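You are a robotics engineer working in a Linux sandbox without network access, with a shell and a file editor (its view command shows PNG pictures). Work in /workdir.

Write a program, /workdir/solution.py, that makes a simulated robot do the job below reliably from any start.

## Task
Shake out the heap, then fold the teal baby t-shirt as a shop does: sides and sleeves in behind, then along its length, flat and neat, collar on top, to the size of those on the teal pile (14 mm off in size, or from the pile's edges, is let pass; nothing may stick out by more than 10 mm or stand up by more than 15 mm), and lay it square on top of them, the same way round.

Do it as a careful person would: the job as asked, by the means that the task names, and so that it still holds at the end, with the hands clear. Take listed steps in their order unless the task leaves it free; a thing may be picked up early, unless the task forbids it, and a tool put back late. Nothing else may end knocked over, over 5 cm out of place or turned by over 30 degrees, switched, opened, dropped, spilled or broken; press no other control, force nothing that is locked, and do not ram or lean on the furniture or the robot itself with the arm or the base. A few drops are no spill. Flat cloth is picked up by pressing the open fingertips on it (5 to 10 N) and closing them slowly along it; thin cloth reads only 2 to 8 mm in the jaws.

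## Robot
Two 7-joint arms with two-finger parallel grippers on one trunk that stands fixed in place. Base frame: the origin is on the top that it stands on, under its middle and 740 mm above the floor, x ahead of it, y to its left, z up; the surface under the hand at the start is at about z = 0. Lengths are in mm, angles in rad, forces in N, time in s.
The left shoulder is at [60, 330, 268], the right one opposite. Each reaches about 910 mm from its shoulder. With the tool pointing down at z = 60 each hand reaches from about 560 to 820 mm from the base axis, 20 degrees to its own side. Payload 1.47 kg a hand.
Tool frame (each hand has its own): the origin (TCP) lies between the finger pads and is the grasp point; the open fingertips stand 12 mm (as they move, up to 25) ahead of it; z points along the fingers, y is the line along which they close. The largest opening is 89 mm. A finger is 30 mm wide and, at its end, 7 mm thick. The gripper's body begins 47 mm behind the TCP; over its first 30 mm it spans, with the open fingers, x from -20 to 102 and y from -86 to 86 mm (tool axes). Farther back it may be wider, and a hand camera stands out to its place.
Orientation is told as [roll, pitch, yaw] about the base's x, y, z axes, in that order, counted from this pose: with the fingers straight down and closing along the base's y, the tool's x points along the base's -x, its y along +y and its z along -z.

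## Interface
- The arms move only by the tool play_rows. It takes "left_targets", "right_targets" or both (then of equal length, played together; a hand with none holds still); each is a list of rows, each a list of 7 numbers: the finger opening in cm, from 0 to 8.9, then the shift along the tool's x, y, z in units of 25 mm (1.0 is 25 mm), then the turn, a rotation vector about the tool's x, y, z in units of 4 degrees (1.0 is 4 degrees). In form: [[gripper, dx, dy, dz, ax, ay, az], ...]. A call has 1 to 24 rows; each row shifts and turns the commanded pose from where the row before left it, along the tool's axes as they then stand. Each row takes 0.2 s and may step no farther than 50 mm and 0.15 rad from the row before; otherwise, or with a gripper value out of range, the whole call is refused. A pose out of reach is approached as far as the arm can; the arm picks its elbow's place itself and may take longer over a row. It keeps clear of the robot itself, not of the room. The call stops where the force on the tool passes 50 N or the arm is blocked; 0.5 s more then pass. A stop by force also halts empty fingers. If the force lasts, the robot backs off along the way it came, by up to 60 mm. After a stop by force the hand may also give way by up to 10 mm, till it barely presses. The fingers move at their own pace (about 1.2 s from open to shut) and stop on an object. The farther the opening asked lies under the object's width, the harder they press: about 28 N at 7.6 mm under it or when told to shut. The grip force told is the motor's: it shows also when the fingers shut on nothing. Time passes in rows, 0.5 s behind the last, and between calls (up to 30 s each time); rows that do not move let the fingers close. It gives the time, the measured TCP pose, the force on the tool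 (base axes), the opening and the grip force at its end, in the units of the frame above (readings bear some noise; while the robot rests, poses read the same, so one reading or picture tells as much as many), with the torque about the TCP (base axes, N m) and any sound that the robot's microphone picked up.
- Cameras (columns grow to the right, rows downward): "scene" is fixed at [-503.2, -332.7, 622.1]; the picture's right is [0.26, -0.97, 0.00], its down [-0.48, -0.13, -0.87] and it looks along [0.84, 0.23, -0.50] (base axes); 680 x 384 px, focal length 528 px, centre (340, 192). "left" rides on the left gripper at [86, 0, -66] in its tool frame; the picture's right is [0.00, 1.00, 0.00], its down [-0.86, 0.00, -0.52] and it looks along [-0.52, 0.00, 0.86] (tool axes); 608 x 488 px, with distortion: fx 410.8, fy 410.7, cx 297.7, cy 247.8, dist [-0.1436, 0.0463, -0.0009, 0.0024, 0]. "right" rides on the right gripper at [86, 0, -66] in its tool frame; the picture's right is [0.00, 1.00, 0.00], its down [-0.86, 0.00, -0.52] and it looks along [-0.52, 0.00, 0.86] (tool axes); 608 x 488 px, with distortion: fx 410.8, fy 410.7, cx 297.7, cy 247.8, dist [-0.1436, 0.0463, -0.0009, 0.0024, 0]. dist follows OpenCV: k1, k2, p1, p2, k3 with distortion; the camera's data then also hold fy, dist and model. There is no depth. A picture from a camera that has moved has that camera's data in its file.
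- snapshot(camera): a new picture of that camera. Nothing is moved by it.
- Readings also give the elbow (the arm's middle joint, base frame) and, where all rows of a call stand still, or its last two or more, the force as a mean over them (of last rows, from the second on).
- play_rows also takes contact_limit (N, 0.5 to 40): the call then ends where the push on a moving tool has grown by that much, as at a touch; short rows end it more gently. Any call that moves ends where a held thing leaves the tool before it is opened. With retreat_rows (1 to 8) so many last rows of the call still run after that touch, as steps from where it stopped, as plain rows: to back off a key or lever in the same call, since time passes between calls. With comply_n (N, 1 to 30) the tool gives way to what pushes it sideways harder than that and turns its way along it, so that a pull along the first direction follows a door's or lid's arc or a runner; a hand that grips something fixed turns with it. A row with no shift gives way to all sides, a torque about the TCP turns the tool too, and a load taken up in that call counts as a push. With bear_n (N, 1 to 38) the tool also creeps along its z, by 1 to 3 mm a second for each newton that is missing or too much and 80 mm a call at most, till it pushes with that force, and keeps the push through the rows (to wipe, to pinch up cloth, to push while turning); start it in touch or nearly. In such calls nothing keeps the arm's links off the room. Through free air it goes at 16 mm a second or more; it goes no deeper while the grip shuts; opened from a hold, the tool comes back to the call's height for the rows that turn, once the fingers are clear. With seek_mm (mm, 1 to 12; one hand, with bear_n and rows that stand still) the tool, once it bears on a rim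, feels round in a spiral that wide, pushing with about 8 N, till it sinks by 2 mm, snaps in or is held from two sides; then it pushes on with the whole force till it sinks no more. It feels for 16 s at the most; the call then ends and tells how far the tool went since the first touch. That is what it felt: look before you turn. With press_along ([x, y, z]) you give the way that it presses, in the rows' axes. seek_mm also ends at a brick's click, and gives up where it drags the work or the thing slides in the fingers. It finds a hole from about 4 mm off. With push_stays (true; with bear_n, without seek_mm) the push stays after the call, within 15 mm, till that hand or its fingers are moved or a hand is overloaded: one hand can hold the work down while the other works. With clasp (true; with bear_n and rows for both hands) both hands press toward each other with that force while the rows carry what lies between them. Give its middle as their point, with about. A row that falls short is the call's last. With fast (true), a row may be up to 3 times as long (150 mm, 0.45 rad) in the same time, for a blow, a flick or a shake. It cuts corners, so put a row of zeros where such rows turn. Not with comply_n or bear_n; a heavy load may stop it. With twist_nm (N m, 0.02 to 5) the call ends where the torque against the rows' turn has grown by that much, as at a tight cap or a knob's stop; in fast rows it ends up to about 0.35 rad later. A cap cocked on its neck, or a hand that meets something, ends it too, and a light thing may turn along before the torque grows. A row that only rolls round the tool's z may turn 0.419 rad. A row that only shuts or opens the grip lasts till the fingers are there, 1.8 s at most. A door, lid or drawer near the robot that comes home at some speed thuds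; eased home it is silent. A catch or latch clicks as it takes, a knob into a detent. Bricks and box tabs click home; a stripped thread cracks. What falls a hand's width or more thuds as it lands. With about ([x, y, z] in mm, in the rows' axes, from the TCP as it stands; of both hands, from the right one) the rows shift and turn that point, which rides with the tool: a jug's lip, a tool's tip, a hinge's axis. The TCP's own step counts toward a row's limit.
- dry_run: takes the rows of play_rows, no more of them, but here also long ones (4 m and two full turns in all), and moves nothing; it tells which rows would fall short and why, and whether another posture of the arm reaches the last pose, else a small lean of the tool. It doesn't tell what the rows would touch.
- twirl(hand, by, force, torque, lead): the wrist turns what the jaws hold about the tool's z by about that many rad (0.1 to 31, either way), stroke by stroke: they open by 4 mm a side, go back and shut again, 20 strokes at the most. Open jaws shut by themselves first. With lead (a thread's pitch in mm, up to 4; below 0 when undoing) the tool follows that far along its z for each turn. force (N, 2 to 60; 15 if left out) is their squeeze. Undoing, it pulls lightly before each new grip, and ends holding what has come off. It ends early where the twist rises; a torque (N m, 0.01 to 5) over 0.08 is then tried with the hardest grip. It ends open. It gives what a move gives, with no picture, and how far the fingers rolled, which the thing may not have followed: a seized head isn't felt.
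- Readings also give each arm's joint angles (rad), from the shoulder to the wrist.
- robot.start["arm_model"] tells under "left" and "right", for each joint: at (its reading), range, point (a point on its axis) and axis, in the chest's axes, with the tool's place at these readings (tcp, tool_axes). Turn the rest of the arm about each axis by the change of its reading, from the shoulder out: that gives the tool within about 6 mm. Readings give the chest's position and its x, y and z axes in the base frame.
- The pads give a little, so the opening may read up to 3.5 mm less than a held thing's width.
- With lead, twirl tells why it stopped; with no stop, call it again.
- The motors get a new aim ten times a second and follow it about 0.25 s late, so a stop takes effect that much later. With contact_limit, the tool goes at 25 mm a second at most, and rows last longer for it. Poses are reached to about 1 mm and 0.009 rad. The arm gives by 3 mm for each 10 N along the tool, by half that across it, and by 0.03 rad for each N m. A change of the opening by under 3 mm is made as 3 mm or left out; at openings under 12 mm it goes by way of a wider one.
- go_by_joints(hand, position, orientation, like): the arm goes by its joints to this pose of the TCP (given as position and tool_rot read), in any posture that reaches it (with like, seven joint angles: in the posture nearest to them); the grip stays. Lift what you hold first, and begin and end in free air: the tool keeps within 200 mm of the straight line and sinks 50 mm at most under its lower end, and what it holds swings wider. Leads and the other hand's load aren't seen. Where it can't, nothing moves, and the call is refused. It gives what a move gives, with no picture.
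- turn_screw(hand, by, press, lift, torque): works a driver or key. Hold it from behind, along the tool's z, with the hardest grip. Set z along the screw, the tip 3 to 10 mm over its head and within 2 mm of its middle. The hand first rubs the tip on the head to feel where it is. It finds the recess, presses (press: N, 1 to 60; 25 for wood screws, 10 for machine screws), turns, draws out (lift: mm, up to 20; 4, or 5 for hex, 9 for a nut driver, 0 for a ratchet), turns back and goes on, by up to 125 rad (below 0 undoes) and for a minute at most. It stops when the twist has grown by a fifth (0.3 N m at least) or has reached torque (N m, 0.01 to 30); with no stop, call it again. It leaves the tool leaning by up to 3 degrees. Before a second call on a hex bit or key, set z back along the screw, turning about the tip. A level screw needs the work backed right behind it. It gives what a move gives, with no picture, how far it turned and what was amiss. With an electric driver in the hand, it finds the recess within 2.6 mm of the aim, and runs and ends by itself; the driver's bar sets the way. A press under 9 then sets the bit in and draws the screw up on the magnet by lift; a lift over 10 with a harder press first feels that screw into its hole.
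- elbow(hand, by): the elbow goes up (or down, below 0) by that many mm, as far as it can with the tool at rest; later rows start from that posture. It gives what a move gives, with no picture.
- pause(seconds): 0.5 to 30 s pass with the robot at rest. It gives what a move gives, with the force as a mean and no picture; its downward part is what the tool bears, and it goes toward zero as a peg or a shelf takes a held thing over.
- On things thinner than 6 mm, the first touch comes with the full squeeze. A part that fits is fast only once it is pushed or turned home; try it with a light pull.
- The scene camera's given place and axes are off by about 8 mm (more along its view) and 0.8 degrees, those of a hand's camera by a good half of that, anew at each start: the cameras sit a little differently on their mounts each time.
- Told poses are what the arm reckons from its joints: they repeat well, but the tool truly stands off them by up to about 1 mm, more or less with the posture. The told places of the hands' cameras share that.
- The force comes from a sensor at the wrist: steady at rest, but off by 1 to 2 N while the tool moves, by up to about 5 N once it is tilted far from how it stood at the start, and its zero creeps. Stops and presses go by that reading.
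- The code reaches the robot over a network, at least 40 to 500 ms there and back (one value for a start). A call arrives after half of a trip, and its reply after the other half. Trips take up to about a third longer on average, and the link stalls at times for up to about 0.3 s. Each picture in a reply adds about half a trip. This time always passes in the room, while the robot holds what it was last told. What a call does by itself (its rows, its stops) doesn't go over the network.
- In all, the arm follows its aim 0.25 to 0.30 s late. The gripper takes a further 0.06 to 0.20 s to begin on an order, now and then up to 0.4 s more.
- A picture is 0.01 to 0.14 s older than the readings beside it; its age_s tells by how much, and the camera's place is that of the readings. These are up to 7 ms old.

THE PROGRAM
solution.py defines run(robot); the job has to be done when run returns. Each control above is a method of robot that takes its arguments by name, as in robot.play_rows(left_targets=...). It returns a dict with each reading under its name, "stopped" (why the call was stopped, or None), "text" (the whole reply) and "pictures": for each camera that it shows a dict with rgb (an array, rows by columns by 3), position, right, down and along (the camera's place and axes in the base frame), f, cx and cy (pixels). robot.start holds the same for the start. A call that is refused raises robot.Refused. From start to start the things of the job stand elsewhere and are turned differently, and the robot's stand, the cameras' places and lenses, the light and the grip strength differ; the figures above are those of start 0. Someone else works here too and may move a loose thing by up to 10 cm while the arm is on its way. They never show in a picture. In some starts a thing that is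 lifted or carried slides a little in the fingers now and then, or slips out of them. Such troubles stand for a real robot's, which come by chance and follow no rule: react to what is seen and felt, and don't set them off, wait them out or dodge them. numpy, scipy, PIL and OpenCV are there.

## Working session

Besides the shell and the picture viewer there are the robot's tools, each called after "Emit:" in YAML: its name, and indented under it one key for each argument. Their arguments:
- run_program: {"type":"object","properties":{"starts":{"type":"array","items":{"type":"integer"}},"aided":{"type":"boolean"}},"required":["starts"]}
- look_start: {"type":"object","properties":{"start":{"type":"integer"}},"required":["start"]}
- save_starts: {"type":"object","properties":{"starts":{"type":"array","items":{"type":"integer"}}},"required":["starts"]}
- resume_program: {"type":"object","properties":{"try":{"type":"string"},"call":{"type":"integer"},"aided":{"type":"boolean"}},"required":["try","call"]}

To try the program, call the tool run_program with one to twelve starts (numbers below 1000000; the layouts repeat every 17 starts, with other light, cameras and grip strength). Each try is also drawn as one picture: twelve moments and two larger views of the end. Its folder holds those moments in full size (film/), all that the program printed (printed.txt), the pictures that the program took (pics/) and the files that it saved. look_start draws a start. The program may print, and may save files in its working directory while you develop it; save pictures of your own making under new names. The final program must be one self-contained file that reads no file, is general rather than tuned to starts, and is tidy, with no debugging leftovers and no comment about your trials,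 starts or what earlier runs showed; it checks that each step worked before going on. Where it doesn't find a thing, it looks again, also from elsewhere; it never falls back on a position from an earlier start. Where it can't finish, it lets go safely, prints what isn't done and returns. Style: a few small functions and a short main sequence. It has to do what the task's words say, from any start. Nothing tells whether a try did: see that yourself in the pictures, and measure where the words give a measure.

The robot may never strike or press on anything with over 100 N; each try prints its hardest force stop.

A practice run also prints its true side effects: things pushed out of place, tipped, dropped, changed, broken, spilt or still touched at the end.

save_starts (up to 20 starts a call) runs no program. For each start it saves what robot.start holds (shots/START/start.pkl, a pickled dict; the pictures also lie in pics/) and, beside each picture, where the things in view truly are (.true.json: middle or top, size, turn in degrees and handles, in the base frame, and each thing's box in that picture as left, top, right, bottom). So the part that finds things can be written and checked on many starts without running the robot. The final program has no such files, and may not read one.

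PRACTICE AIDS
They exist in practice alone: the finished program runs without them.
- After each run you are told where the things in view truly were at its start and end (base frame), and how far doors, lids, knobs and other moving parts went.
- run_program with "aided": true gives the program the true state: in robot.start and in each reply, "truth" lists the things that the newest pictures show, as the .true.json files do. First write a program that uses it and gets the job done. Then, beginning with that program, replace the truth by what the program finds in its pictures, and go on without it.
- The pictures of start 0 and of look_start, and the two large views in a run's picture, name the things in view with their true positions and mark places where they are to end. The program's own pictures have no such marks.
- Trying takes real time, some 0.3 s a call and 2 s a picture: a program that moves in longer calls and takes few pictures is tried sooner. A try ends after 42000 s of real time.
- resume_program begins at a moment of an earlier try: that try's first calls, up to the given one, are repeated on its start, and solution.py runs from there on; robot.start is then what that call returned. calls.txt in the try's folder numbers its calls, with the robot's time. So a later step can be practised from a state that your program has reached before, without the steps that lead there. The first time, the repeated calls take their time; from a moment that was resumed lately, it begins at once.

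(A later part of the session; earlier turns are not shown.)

```bash
cd /workdir; ls; ls dev; wc -l dev/p*.py
```

```text
dev
pics
runs
shots
solution.py
start0
tmp
build.sh
callat.sh
collar.py
crop.py
data.py
dbg.py
drag.py
e1.py
e10.py
e11.py
e12.py
e13.py
e2.py
e3.py
e4.py
e5.py
e6.py
e7.py
e8.py
e9.py
ed.py
final.sh
final_v17.py
l2.py
lib0.py
m1.py
m10.py
m11.py
m12.py
m13.py
m14.py
m15.py
m16.py
m18.py
m2.py
m3.py
m4.py
m5.py
m6.py
m7.py
m8.py
m9.py
mk.sh
mock.py
names.py
old
p1_motion.py
p2_vision.py
p3_cell.py
p4_unfold.py
p5_fold.py
p6_stack.py
p7_main.py
pair.py
redo.py
seq.sh
sheet.py
sheet.sh
showpk.py
smoke.sh
sum.sh
t_arm.py
t_body.py
t_cal.py
t_col.py
t_cuff.py
t_cuff2.py
t_dr.py
t_flap.py
t_flat.py
t_flop.py
t_h.py
t_half.py
t_heap.py
t_heap2.py
t_hem.py
t_hem0.py
t_hem2.py
t_j6.py
t_l2.py
t_land.py
t_neck.py
t_odd.py
t_odd2.py
t_odd3.py
t_p4.py
t_pile.py
t_plan.py
t_pol.py
t_print.py
t_rel.py
t_rel2.py
t_room.py
t_seq.py
t_sh.py
t_skim.py
t_spot.py
t_spot2.py
t_survey.py
t_sv.py
t_tpl.py
t_tpl2.py
t_w2.py
t_w3.py
t_wing.py
t_yel.py
tile.py
tk.sh
verify.py
x0.py
x1.py
x2.py
x3.py
x4.py
x5.py
x6.py
  244 dev/p1_motion.py
  319 dev/p2_vision.py
  286 dev/p3_cell.py
  138 dev/p4_unfold.py
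  174 dev/p5_fold.py
  182 dev/p6_stack.py
   49 dev/p7_main.py
   26 dev/pair.py
 1418 total
```

```bash
cd /workdir; cat dev/p1*.py dev/p2*.py
```

```text
from contextlib import suppress
from itertools import pairwise, permutations, product

import cv2
import numpy as np
from scipy.ndimage import distance_transform_edt, gaussian_filter1d, map_coordinates, maximum_filter1d
from scipy.optimize import least_squares
from scipy.spatial.transform import Rotation

# Lengths are in mm and angles in degrees. A hand's pose is [x, y, z, yaw, lean x, lean y, opening]: the point
# between its fingertips, the heading that its camera looks toward, and the way that its wrist leans.
HANDS = ("left", "right")
SIDE = {"left": 1, "right": -1}
BASE = {"left": np.array([60.0, 330.0]), "right": np.array([60.0, -330.0])}
CAMERA = np.array([86.0, 0.0, -66.0])
OPEN = 89.0
PARKS = {hand: np.array([260, 460 * SIDE[hand], 328, 180, 0, 0, OPEN]) for hand in HANDS}
# Spheres (x, y, z, radius) that cover a hand, in its tool frame; the last two move out with the fingers.
HAND_SHAPE = np.array([[0, 0, 0, 20], [0, 0, -75, 55], [88, 0, -68, 28], [-15, 0, -125, 48], [0, 0, -180, 45],
                       [0, 20, -62, 24], [0, -20, -62, 24]])
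# The robot's mast and arm bases as upright cylinders (x, y, radius, height).
POSTS = np.array([[0, 0, 25, 600], [0, 0, 50, 70], [48, 0, 32, 105], [60, 330, 60, 330], [60, -330, 60, 330]])

# The flat shirt's outline as (distance from the hem, distance from the middle line).
HALF_PATTERN = np.array([[0, 126], [188, 129], [182, 168], [245, 205], [298, 114], [320, 65], [336, 45]])
PATTERN = np.vstack([HALF_PATTERN, [[324, 0]], HALF_PATTERN[::-1] * [1, -1]]).astype(float)
HEM, LENGTH, PRINT_TO_COLLAR = 252.0, 336.0, 137.0
# The dark lines on one half of the collar as (distance from the neck, distance from the middle line).
COLLAR_SEAMS = ([[39, 37], [22, 50], [2, 56], [34, 112]], [[15, 0], [11, 36], [-1, 40]])
BASKET = np.array([250, 190, 68])
ROUNDS = 7


class Setback(Exception):
    """A step did not work as planned."""


# ---------------------------------------------------------------- geometry

def norm(v):
    return np.linalg.norm(v, axis=-1)


def unit(v):
    return np.asarray(v, float) / max(norm(v), 1e-9)


def heading(v):
    return np.degrees(np.arctan2(v[1], v[0]))


def direction(angle):
    return np.array([np.cos(np.radians(angle)), np.sin(np.radians(angle))])


def across(v):
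    return np.array([-v[1], v[0]])


def wrap(angle, period=360):
    return (angle + period / 2) % period - period / 2


def pose(at, z, yaw, opening=0.0, lean=(0, 0)):
    return np.array([at[0], at[1], z, yaw, *lean, opening], float)


def moved(p, by=(0, 0), dz=0.0, opening=None):
    return np.r_[p[:3] + [*by, dz], p[3:6], p[6] if opening is None else opening]


def turning(*angles):
    return cv2.Rodrigues(np.radians(angles))[0]


def attitude(p):
    return turning(-p[5], p[4], 0) @ turning(0, 0, p[3])


def tool_axes(p):
    return attitude(p) * [-1, 1, -1]


def on_tool(p, points=(0, 0, 0)):
    """Where points of the tool frame are at a pose. The fingertips stand farther ahead as they close."""
    tips = np.sqrt(52.3 ** 2 - (p[6] / 2 - 10) ** 2) - 26.9
    return p[:3] + np.subtract(points, [0, 0, tips]) @ tool_axes(p).T


def spheres(p):
    return on_tool(p, HAND_SHAPE[:, :3] * [1, 1 + p[6] / 40, 1])


def easy_yaw(hand, at):
    """The yaw at which the wrist is in the middle of its range."""
    return 180 + heading(np.asarray(at)[:2] - BASE[hand])


def wrist_yaw(hand, at, yaw):
    return easy_yaw(hand, at) + wrap(yaw - easy_yaw(hand, at))


def view_pose(at, height, yaw, tilt=20.0):
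    """The pose that puts the hand's camera at this height over a point."""
    p = pose(at, height, yaw, OPEN, tilt * direction(yaw))
    p[:3] += p[:3] - on_tool(p, CAMERA)
    return p


def arc(hand, start, goal, count):
    """Poses on the way from one to another that bends round the arm's base."""
    ends = np.array([start[:2], goal[:2]]) - BASE[hand]
    way = np.linspace(start, goal, count + 1)
    way[:, :2] = BASE[hand] + (np.linspace(*norm(ends), count + 1) * direction(np.linspace(*heading(ends.T), count + 1))).T
    return way[1:]


def arm_joints(hand, p):
    """Where the shoulder, the elbow and the wrist are at a pose."""
    shoulder = np.array([*BASE[hand], 268])
    way = on_tool(p, [0, 0, -247]) - shoulder
    outward = unit(way * [1, 1, 0])
    way -= 76 * outward
    rise = np.arctan2(way[2], way @ outward) + np.arccos(np.clip((298 ** 2 + way @ way - 351 ** 2) / (596 * norm(way)), -1, 1))
    return shoulder, shoulder + 298 * (np.cos(rise) * outward + [0, 0, np.sin(rise)]), shoulder + way


def reach_margin(hand, p):
    """By how many mm, or degrees of the wrist, a pose lies inside the arm's range."""
    shoulder, elbow, wrist = arm_joints(hand, p)
    span = norm(wrist - shoulder)
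    mast = min(norm(np.linspace(BASE[hand], p[:2], 25)).min() - 75, norm(elbow[:2]) - 85)
    other = (norm(spheres(p)[:, :2] - BASE[hand] * [1, -1]) - HAND_SHAPE[:, 3]).min() - 150
    return min(span - 135, 5 * (640 - span), mast, other, 2 * (171 - abs(p[3] - easy_yaw(hand, p))))


def within_reach(hand, p):
    """The pose, leaned with its fingertips level if it lies too near the arm's base."""
    if reach_margin(hand, p) > 8:
        return p
    leaned = [p + [0, 0, 0.17 * abs(tilt), 0, *(tilt * direction(p[3])), 0] for tilt in (0, 4, -4, 8, -8)]
    return max(leaned, key=lambda q: min(reach_margin(hand, q), 8))


def post_margin(p, posts=POSTS):
    centres = spheres(p)[:, None]
    beside = norm(centres[..., :2] - posts[:, :2]) - posts[:, 2]
    above = np.maximum(centres[..., 2] - posts[:, 3], 0)
    return (np.hypot(np.maximum(beside, 0), above) - HAND_SHAPE[:, 3:]).min()


def arm_margin(p, hand, other):
    """The gap between a hand and the upper arm and forearm of the other hand."""
    shoulder, elbow, wrist = arm_joints(hand, other)
    links = np.vstack([np.linspace(shoulder, elbow, 8), np.linspace(elbow, wrist, 10)])
    return (norm(spheres(p)[:, None] - links) - HAND_SHAPE[:, 3:] - np.repeat([130, 85], [8, 10])).min()


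def pair_margin(left, right):
    """The gap between the two hands, between each and the other arm, or between the two arms seen from above."""
    hands = norm(spheres(left)[:, None] - spheres(right)) - HAND_SHAPE[:, 3] - HAND_SHAPE[:, 3:]
    arms = [np.linspace(BASE[hand], p[:2], 25) for hand, p in zip(HANDS, (left, right))]
    return min(hands.min(), norm(arms[0][:, None] - arms[1]).min() - 90, arm_margin(left, "right", right), arm_margin(right, "left", left))


# ---------------------------------------------------------------- motion

class Arms:
    """Moves both hands through waypoints and keeps track of their commanded poses."""

    def __init__(self, robot):
        self.robot, self.reading, self.at = robot, robot.start, {}
        for hand in HANDS:
            where, opening = self.reading[hand + "_position"], self.opening(hand)
            self.at[hand] = pose(where, 0, easy_yaw(hand, where), opening * (opening > 15))
            self.sync(hand)

    def opening(self, hand):
        return self.reading[hand + "_gripper_width"]

    def sync(self, hand):
        """Take the measured pose as the commanded one."""
        at, turn = self.at[hand], Rotation.from_euler("xyz", self.reading[hand + "_tool_rot"]).as_matrix()
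        at[4:6] = unit(turn[:2, 2]) * np.degrees(np.arcsin(norm(turn[:2, 2])))
        at[3] += heading(attitude(at).T @ turn[:, 0])
        at[:3] += self.reading[hand + "_position"] - on_tool(at)

    def rows(self, hand, poses):
        rows = []
        for p in poses:
            axes = tool_axes(self.at[hand])
            shift = (on_tool(p) - on_tool(self.at[hand])) @ axes / 25
            turn = Rotation.from_matrix(axes.T @ tool_axes(p)).as_rotvec(degrees=True) / 4
            rows.append([float(v) for v in (np.clip(p[6] / 10, 0, 8.9), *shift, *turn)])
            self.at[hand] = p.copy()
        return rows

    def move(self, paths, step=45.0, **options):
        """Play the hands' waypoints together, in rows of at most `step` mm."""
        paths = {h: [self.at[h], *np.atleast_2d(np.array(p, float))] for h, p in paths.items()}
        count = max(len(p) for p in paths.values())
        paths = {h: np.array(p + [p[-1]] * (count - len(p))) for h, p in paths.items()}
        turn = 20.0 if step > 49 else 7.0
        times = []
        for i in range(count - 1):
            shift = max(norm(on_tool(p[i + 1]) - on_tool(p[i])) for p in paths.values())
            angle = max(norm(p[i + 1, 3:6] - p[i, 3:6]) for p in paths.values())
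            n = max(1, int(np.ceil(max(shift / step, angle / turn))))
            times += list(i + np.arange(1, n + 1) / n)
        if step > 49:
            options["fast"] = True
        for first in range(0, len(times), 24):
            rows = {h + "_targets": self.rows(h, np.array([np.interp(times[first:first + 24], range(count), c)
                                                           for c in p.T]).T) for h, p in paths.items()}
            try:
                self.reading = self.robot.play_rows(**rows, **options)
            except self.robot.Refused as refusal:
                self.reading = {**self.reading, "stopped": str(refusal)}
            if not self.arrived(paths, "contact_limit" in options):
                break

    def arrived(self, hands, may_touch):
        stopped = self.reading["stopped"]
        for hand in hands:
            miss = norm(self.reading[hand + "_position"] - on_tool(self.at[hand]))
            if stopped or miss > 4 + 0.4 * norm(self.reading[hand + "_ft_force"]):
                self.sync(hand)
                if not stopped and miss > 15:
                    stopped = f"the {hand} hand fell short by {miss:.0f} mm"
        if stopped and not (may_touch and "as was asked" in stopped):
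            raise Setback(stopped)
        return not stopped

    def swing(self, hand, goal):
        """Go by the joints, so that the elbow ends above the line from the arm's base to its hand."""
        goal, easy = moved(goal, opening=self.at[hand][6]), easy_yaw(hand, goal)
        like = np.radians([SIDE[hand] * (180 - easy), 0, 0, 115, 0, 80, SIDE[hand] * (goal[3] - easy)])
        try:
            self.reading = self.robot.go_by_joints(hand=hand, position=on_tool(goal).tolist(), like=like.tolist(),
                                                   orientation=Rotation.from_matrix(attitude(goal)).as_euler("xyz").tolist())
        except self.robot.Refused:
            return self.move({hand: arc(hand, self.at[hand], goal, 12)})
        self.at[hand] = goal
        self.arrived([hand], False)


# ---------------------------------------------------------------- seeing

def project(picture, points):
    """Pixel places of points in the base frame."""
    rays = (points - np.float32(picture["position"])) @ np.float32(camera_axes(picture))
    x, y = rays[..., 0] / rays[..., 2], rays[..., 1] / rays[..., 2]
    k1, k2, p1, p2, _ = np.float32(picture["dist"])
    r2 = x * x + y * y
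    scale = np.where((rays[..., 2] > 1) & (r2 < 1.5), 1 + k1 * r2 + k2 * r2 * r2, 1e3)
    u = picture["cx"] + picture["f"] * (x * scale + 2 * p1 * x * y + p2 * (r2 + 2 * x * x))
    v = picture["cy"] + picture["fy"] * (y * scale + 2 * p2 * x * y + p1 * (r2 + 2 * y * y))
    return u.astype(np.float32), v.astype(np.float32)


def camera_axes(picture):
    return np.array([picture[name] for name in ("right", "down", "along")]).T


def remounted(picture, error):
    """The picture with its camera shifted and turned by `error`, given in the camera's axes."""
    axes = camera_axes(picture)
    right, down, along = (axes @ Rotation.from_rotvec(error[3:], degrees=True).as_matrix()).T
    return dict(picture, position=picture["position"] + axes @ error[:3], right=right, down=down, along=along)


class TopView:
    """A picture redrawn on the level z, one pixel to the mm: pixel = (x, y) - origin."""

    def __init__(self, picture, centre, z=2.0, half=(330, 330)):
        self.picture, self.origin, self.level = picture, np.round(centre[:2]) - half, z
        axes = [np.float32(first + np.arange(2 * h)) for first, h in zip(self.origin, half)]
        u, v = project(picture, np.concatenate(np.meshgrid(*axes, np.float32(z)), axis=2))
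        rgb = np.ascontiguousarray(picture["rgb"])
        self.rgb = cv2.remap(rgb, u, v, cv2.INTER_LINEAR)
        fingers = cv2.blur(rgb.max(2), (5, 5)) < 55
        fingers[:rgb.shape[0] * 2 // 3] = False
        clear = ~grow(opened(fingers, 5), 6)
        self.seen = grow(cv2.remap(clear.astype(np.uint8), u, v, cv2.INTER_NEAREST), -2)
        smooth = cv2.GaussianBlur(self.rgb.astype(np.float32), (0, 0), 1.2)
        self.light = smooth.mean(2)
        red, green, blue = np.moveaxis(smooth / (3 * self.light[..., None] + 15), 2, 0)
        self.yellowness = (red + green) / 2 - blue
        wood = self.seen & (self.yellowness > 0.07)
        self.greenness = green - red - (np.median((green - red)[wood]) if wood.any() else -0.07)
        self.tint = self.yellowness - (np.median(self.yellowness[wood]) if wood.any() else 0.12)
        self.teal = self.seen & (self.greenness > 0.095) & (green > red + 0.015)

    def grain(self, scale=6):
        """Local contrast, free of shading."""
        level = np.log(self.light + 10)
        return level - cv2.GaussianBlur(level, (0, 0), scale)

    def rough(self):
        return cv2.blur(np.abs(self.grain()), (13, 13)) > 0.05

    def bare_table(self):
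        return opened(self.seen & (self.greenness < 0.04) & (self.yellowness > 0.04) & ~self.rough(), 8)

    def raised(self, mask, z):
        """Where the lines of sight onto a mask pass through the level z."""
        *foot, height = self.picture["position"] - [*self.origin, 0]
        shrink = cv2.getRotationMatrix2D(tuple(foot), 0, 1 - z / height)
        return cv2.warpAffine(mask.astype(np.uint8), shrink, mask.shape[::-1]) > 0


def grow(mask, by):
    """Widen a mask by some mm, or shrink it if `by` is negative."""
    disc = cv2.getStructuringElement(cv2.MORPH_ELLIPSE, (2 * abs(by) + 1,) * 2)
    return (cv2.dilate if by > 0 else cv2.erode)(mask.astype(np.uint8), disc) > 0


def opened(mask, by):
    return grow(grow(mask, -by), by)


def outlines(mask, least=6000):
    found = cv2.findContours(mask.astype(np.uint8), cv2.RETR_EXTERNAL, cv2.CHAIN_APPROX_NONE)[0]
    return sorted((c[:, 0] for c in found if cv2.contourArea(c) > least), key=cv2.contourArea, reverse=True)


def filled(polygon, shape):
    return cv2.fillPoly(np.zeros(shape, np.uint8), [np.round(polygon).astype(np.int32)], 1) > 0


def depth_map(mask):
    """How far each pixel lies outside a mask (negative: inside)."""
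    return distance_transform_edt(~mask) - distance_transform_edt(mask)


def sample(image, places):
    x, y = np.moveaxis(np.round(places).astype(int), -1, 0)
    return image[np.clip(y, 0, image.shape[0] - 1), np.clip(x, 0, image.shape[1] - 1)]


def mount_error(pictures, centre):
    """Find how a hand's camera sits on its mount, so that the table agrees in all its pictures."""
    error = np.zeros(6)
    for _ in range(2):
        views = [TopView(remounted(p, error), centre, 0) for p in pictures]
        layers = [(v.grain(), grow(v.bare_table(), -26)) for v in views]
        pairs = [(a, b, matches(*layers[a], *layers[b])) for a in range(len(views)) for b in range(a)]
        pairs = [(views[a].picture, views[b].picture, m + np.tile(views[0].origin, 2)) for a, b, m in pairs if len(m)]

        def misfit(change):
            gaps = [landing(a, m[:, :2], change) - landing(b, m[:, 2:], change) for a, b, m in pairs]
            return np.concatenate([g.ravel() for g in gaps] + [(error + change) / np.repeat([4, 0.5], 3)])

        error = error + least_squares(misfit, np.zeros(6), loss="cauchy").x
    return error


def matches(first, first_ok, second, second_ok, size=24, reach=22):
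    """Places (x1, y1, x2, y2) at which the same patch of wood shows in two top views."""
    found, edge = [], size + reach
    for y, x in np.argwhere((first_ok & second_ok)[edge:-edge:20, edge:-edge:20]) * 20 + edge:
        score = cv2.matchTemplate(second[y - edge:y + edge, x - edge:x + edge],
                                  first[y - size:y + size, x - size:x + size], cv2.TM_CCOEFF_NORMED)
        _, best, _, (dx, dy) = cv2.minMaxLoc(score)
        if best > 0.45:
            found.append([x, y, x + dx - reach, y + dy - reach])
    return np.array(found, float)


def landing(picture, places, change):
    """Where the rays through these places on the table land once the camera is remounted."""
    moved = remounted(picture, change)
    rays = (np.c_[places, np.zeros(len(places))] - picture["position"]) @ camera_axes(picture) @ camera_axes(moved).T
    return (moved["position"] - rays * moved["position"][2] / rays[:, 2:])[:, :2]


class Cloth:
    """The silhouette of one piece of teal cloth in a top view."""

    def __init__(self, view, contour):
        hull = filled(cv2.convexHull(contour)[:, 0], view.seen.shape)
        printed = opened(hull & view.seen & ~view.teal & (np.abs(view.tint) > 0.055), 2)
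        contour = outlines(grow(grow(filled(contour, hull.shape) | printed, 2), -2), 0)[0]
        self.view, self.mask = view, filled(contour, hull.shape)
        self.whole = not (grow(self.mask, 3) & ~view.seen).any()
        self.area = self.mask.sum()
        self.points = np.argwhere(self.mask)[::7, ::-1] + view.origin
        self.centre = self.points.mean(0)
        self.yellow = np.argwhere(self.mask & (view.tint > 0.045))[:, ::-1] + view.origin
        self.face_up = len(self.yellow) > 150
        loop = contour[::1 if cv2.contourArea(contour, True) > 0 else -1] + view.origin
        run = np.cumsum(norm(loop - np.roll(loop, 1, 0)))
        self.outline = np.array([np.interp(np.arange(0, run[-1], 2.0), run, c) for c in loop.T]).T
        self.stitched = self.stitching() > 0.03

    def corners(self, arm=15):
        """Convex corners as (place on the outline, inward direction, turn), the sharpest first."""
        before = self.outline - np.roll(self.outline, arm, 0)
        after = np.roll(self.outline, -arm, 0) - self.outline
        turn = wrap(heading(after.T) - heading(before.T))
        peak = (turn == maximum_filter1d(turn, 2 * arm - 5, mode="wrap")) & (turn > 35)
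        order = sorted(np.flatnonzero(peak), key=lambda i: -turn[i])
        return [(i, unit(unit(after[i]) - unit(before[i])), turn[i]) for i in order]

    def stitching(self):
        """For each place on the outline, how clearly a stitched line runs a finger's width inside it."""
        smooth = gaussian_filter1d(self.outline, 5, axis=0, mode="wrap")
        ahead = np.roll(smooth, -5, 0) - np.roll(smooth, 5, 0)
        inward = (across(ahead.T) / norm(ahead)).T
        places = smooth[:, None] + inward[:, None] * np.arange(4, 29)[:, None] - self.view.origin
        shade = gaussian_filter1d(map_coordinates(self.view.grain(), places.T[::-1], order=1), 6, mode="wrap")
        return (np.minimum(shade[:-10], shade[10:]) - shade[5:-5]).max(0)

    def stitched_edge(self, shortest, longest):
        """The axes at the middle of a straight, stitched edge of some length, if there is one."""
        for (a, *_), (b, *_) in permutations(self.corners(), 2):
            stitched, edge = np.roll(self.stitched, -a)[:(b - a) % len(self.outline)], self.outline[b] - self.outline[a]
            if shortest < norm(edge) <= 2 * len(stitched) < min(longest, 1.1 * norm(edge)) and stitched.mean() > 0.65:
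                return Frame(self.outline[a] + edge / 2, across(edge))

    def farthest_tips(self, apart=0):
        """The two points that lie farthest from each other, among those that are at least `apart` in x."""
        gaps = self.outline[:, None] - self.outline
        return self.outline[list(divmod((norm(gaps) * (np.abs(gaps[..., 0]) >= apart)).argmax(), len(gaps)))]

    def nearest(self, places):
        """The points of the outline that lie nearest to some places."""
        return self.outline[norm(self.outline - np.array(places)[:, None]).argmin(1)]


class Relief:
    """The height of the surface round a point: the level at which two pictures, taken apart in y, agree."""

    def __init__(self, pictures, centre, floor):
        self.pictures, self.origin = pictures, np.round(centre) - 130
        levels, scores = floor + np.arange(-9, 63, 1.5), []
        for z in levels:
            views = [TopView(p, centre, z, (130, 130)) for p in pictures]
            first, second = (np.gradient(view.grain(3), axis=0) * grow(view.seen, -8) for view in views)
            both, *own = (cv2.GaussianBlur(a, (0, 0), 4) for a in (first * second, first ** 2, second ** 2))
            scores.append(both / np.sqrt(own[0] * own[1] + 1e-12))
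        self.height, self.sure = levels[np.argmax(scores, 0)], opened(np.max(scores, 0) > 0.6, 5)

    def within(self, frame, size):
        """The measured points (x, y, z) inside a rectangle."""
        points = np.c_[np.argwhere(self.sure)[:, ::-1] + self.origin, self.height[self.sure]]
        points = points[(np.abs(frame.local(points[:, :2])) < np.divide(size, 2)).all(1)]
        if len(points) < 500:
            raise Setback("the pile's height cannot be seen")
        return points


class Frame:
    """A shirt's own axes: `along` runs from the hem to the collar."""

    def __init__(self, origin, along):
        self.origin, self.along, self.side = np.array(origin, float), unit(along), across(unit(along))

    def place(self, local):
        return self.origin + np.array(local, float) @ [self.along, self.side]

    def local(self, place):
        return (place - self.origin) @ np.transpose([self.along, self.side])

    def turned(self, angle):
        return Frame(self.origin, direction(heading(self.along) + angle))

    def turn_to(self, other):
        return wrap(heading(other.along) - heading(self.along))


def fit_pattern(cloth, guess, length=LENGTH, folded=0):
    """Fit the shirt's outline up to some length, without its sleeves and a folded side, to a silhouette.
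    Gives the axes at the middle of the hem, and how far the outline is off."""
    depth = depth_map(cloth.mask)
    rim = np.concatenate([np.linspace(a, b, int(norm(b - a) / 6), False)
                          for a, b in zip(PATTERN, np.roll(PATTERN, -1, 0))])
    rim = rim[(rim[:, 0] <= length) & (np.abs(rim[:, 1]) < 131) & (folded * rim[:, 1] < 55)]

    def gaps(fit):
        places = Frame(fit[:2], direction(fit[2])).place(rim) - cloth.view.origin
        return map_coordinates(depth, places.T[::-1], order=1, mode="nearest")

    fit = least_squares(gaps, [*guess.origin, heading(guess.along)], loss="soft_l1", f_scale=3).x
    return Frame(fit[:2], direction(fit[2])), np.percentile(np.abs(gaps(fit)), 92)


def fit_body(cloth):
    """Fit the part below the armpits, with the hem toward the robot."""
    return fit_pattern(cloth, Frame([np.percentile(cloth.points[:, 0], 2), cloth.centre[1]], [1, 0]), 170)


def box(cloth, along):
    """The axes at the middle of the rectangle that a folded shirt fills, and its length and width."""
    angle = cv2.minAreaRect(cloth.outline.astype(np.float32))[2]
    frame = Frame(cloth.centre, direction(heading(along) + wrap(angle - heading(along), 90)))
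    stations = np.linspace(-45, 45, 7)
    slope = np.polyfit(stations, [np.mean(edges(cloth, frame, at)) for at in stations], 1)[0]
    frame = Frame(cloth.centre, frame.along + slope * frame.side)
    local = frame.local(cloth.outline)
    low, high = np.median([edges(cloth, frame, at) for at in stations], axis=0)
    first, last = np.percentile(local[:, 0], [3, 99])
    return Frame(frame.place([(first + last) / 2, (low + high) / 2]), frame.along), np.array([last - first, high - low])


def edges(cloth, frame, at):
    """Where the cloth ends on either side, at this distance along the frame."""
    local = frame.local(cloth.outline)
    sides = local[np.abs(local[:, 0] - at) < 5, 1]
    if not len(sides):
        raise Setback("the shirt is not where it should be")
    return sides.min(), sides.max()


def print_direction(cloth):
    """From the bee's body to its wings, which is the way to the collar."""
    view = cloth.view
    pale = (view.greenness < np.median(view.greenness[cloth.mask]) - 0.05) & (view.light > 1.1 * np.median(view.light[cloth.mask]))
    wings = np.argwhere(opened(grow(cloth.mask, -8) & pale & (view.tint < -0.06), 3))[:, ::-1] + view.origin
    if not cloth.face_up or len(wings) < 50:
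        raise Setback("the print is not to be seen")
    return unit(wings.mean(0) - cloth.yellow.mean(0))


def patch(view, frame, along, side, layer=None):
    """The grain, or another layer, of a top view between two distances along a frame and to both its sides."""
    matrix = np.c_[frame.along, frame.side, frame.place([along[0], -side]) - view.origin]
    return cv2.warpAffine(view.grain() if layer is None else layer, matrix, (round(along[1] - along[0]), 2 * side),
                          flags=cv2.WARP_INVERSE_MAP | cv2.INTER_LINEAR)


def recognise(face, view, guess, reach=110, layer=None):
    """The axes at the middle of the patch `face` where it shows in a top view, and how well it matches."""
    best, found, (side, along) = 0, guess, np.array(face.shape) // 2 + reach
    layer = view.grain() if layer is None else layer
    for frame in map(guess.turned, range(-30, 31)):
        scores = cv2.matchTemplate(patch(view, frame, (-along, along), side, layer), face, cv2.TM_CCOEFF_NORMED)
        _, score, _, at = cv2.minMaxLoc(scores)
        if score > best:
            best, found = score, Frame(frame.place(np.subtract(at, reach)), frame.along)
    return found, best


def far_end(cloth, frame, side, width):
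    """How far the cloth reaches along a frame, in a band beside its middle line."""
    local = frame.local(cloth.outline)
    return np.median(np.sort(local[np.abs(local[:, 1] - side) < width / 2, 0])[-int(0.45 * width):])


def flopped_collar(cloth, body):
    """The axes at the neck, if the shoulders have flopped onto the shirt so that the collar's seams show on it."""
    seams = [np.multiply(line, [1, side]) + [10, 100] for line in COLLAR_SEAMS for side in (1, -1)]
    face = -cv2.GaussianBlur(cv2.polylines(np.zeros((200, 80), np.float32), seams, False, 1.0, 2), (0, 0), 2)
    length = far_end(cloth, body, 0, 100)
    found, likeness = recognise(face, cloth.view, Frame(body.place([2 * length - 300, 0]), body.along), 50)
    return Frame(found.place([-30, 0]), found.along) if length < 275 and likeness > 0.28 else None


def lies_flat(cloth, body):
    """Whether the shirt shows its whole outline and no ridges."""
    ridges = cv2.GaussianBlur(patch(cloth.view, body, (30, 300), 90, cloth.view.grain(10)), (0, 0), 2)
    return (fit_pattern(cloth, body)[1] < 12 and far_end(cloth, body, 0, 100) > LENGTH - 6
            and np.percentile(np.abs(ridges), 99) < 0.06)
```

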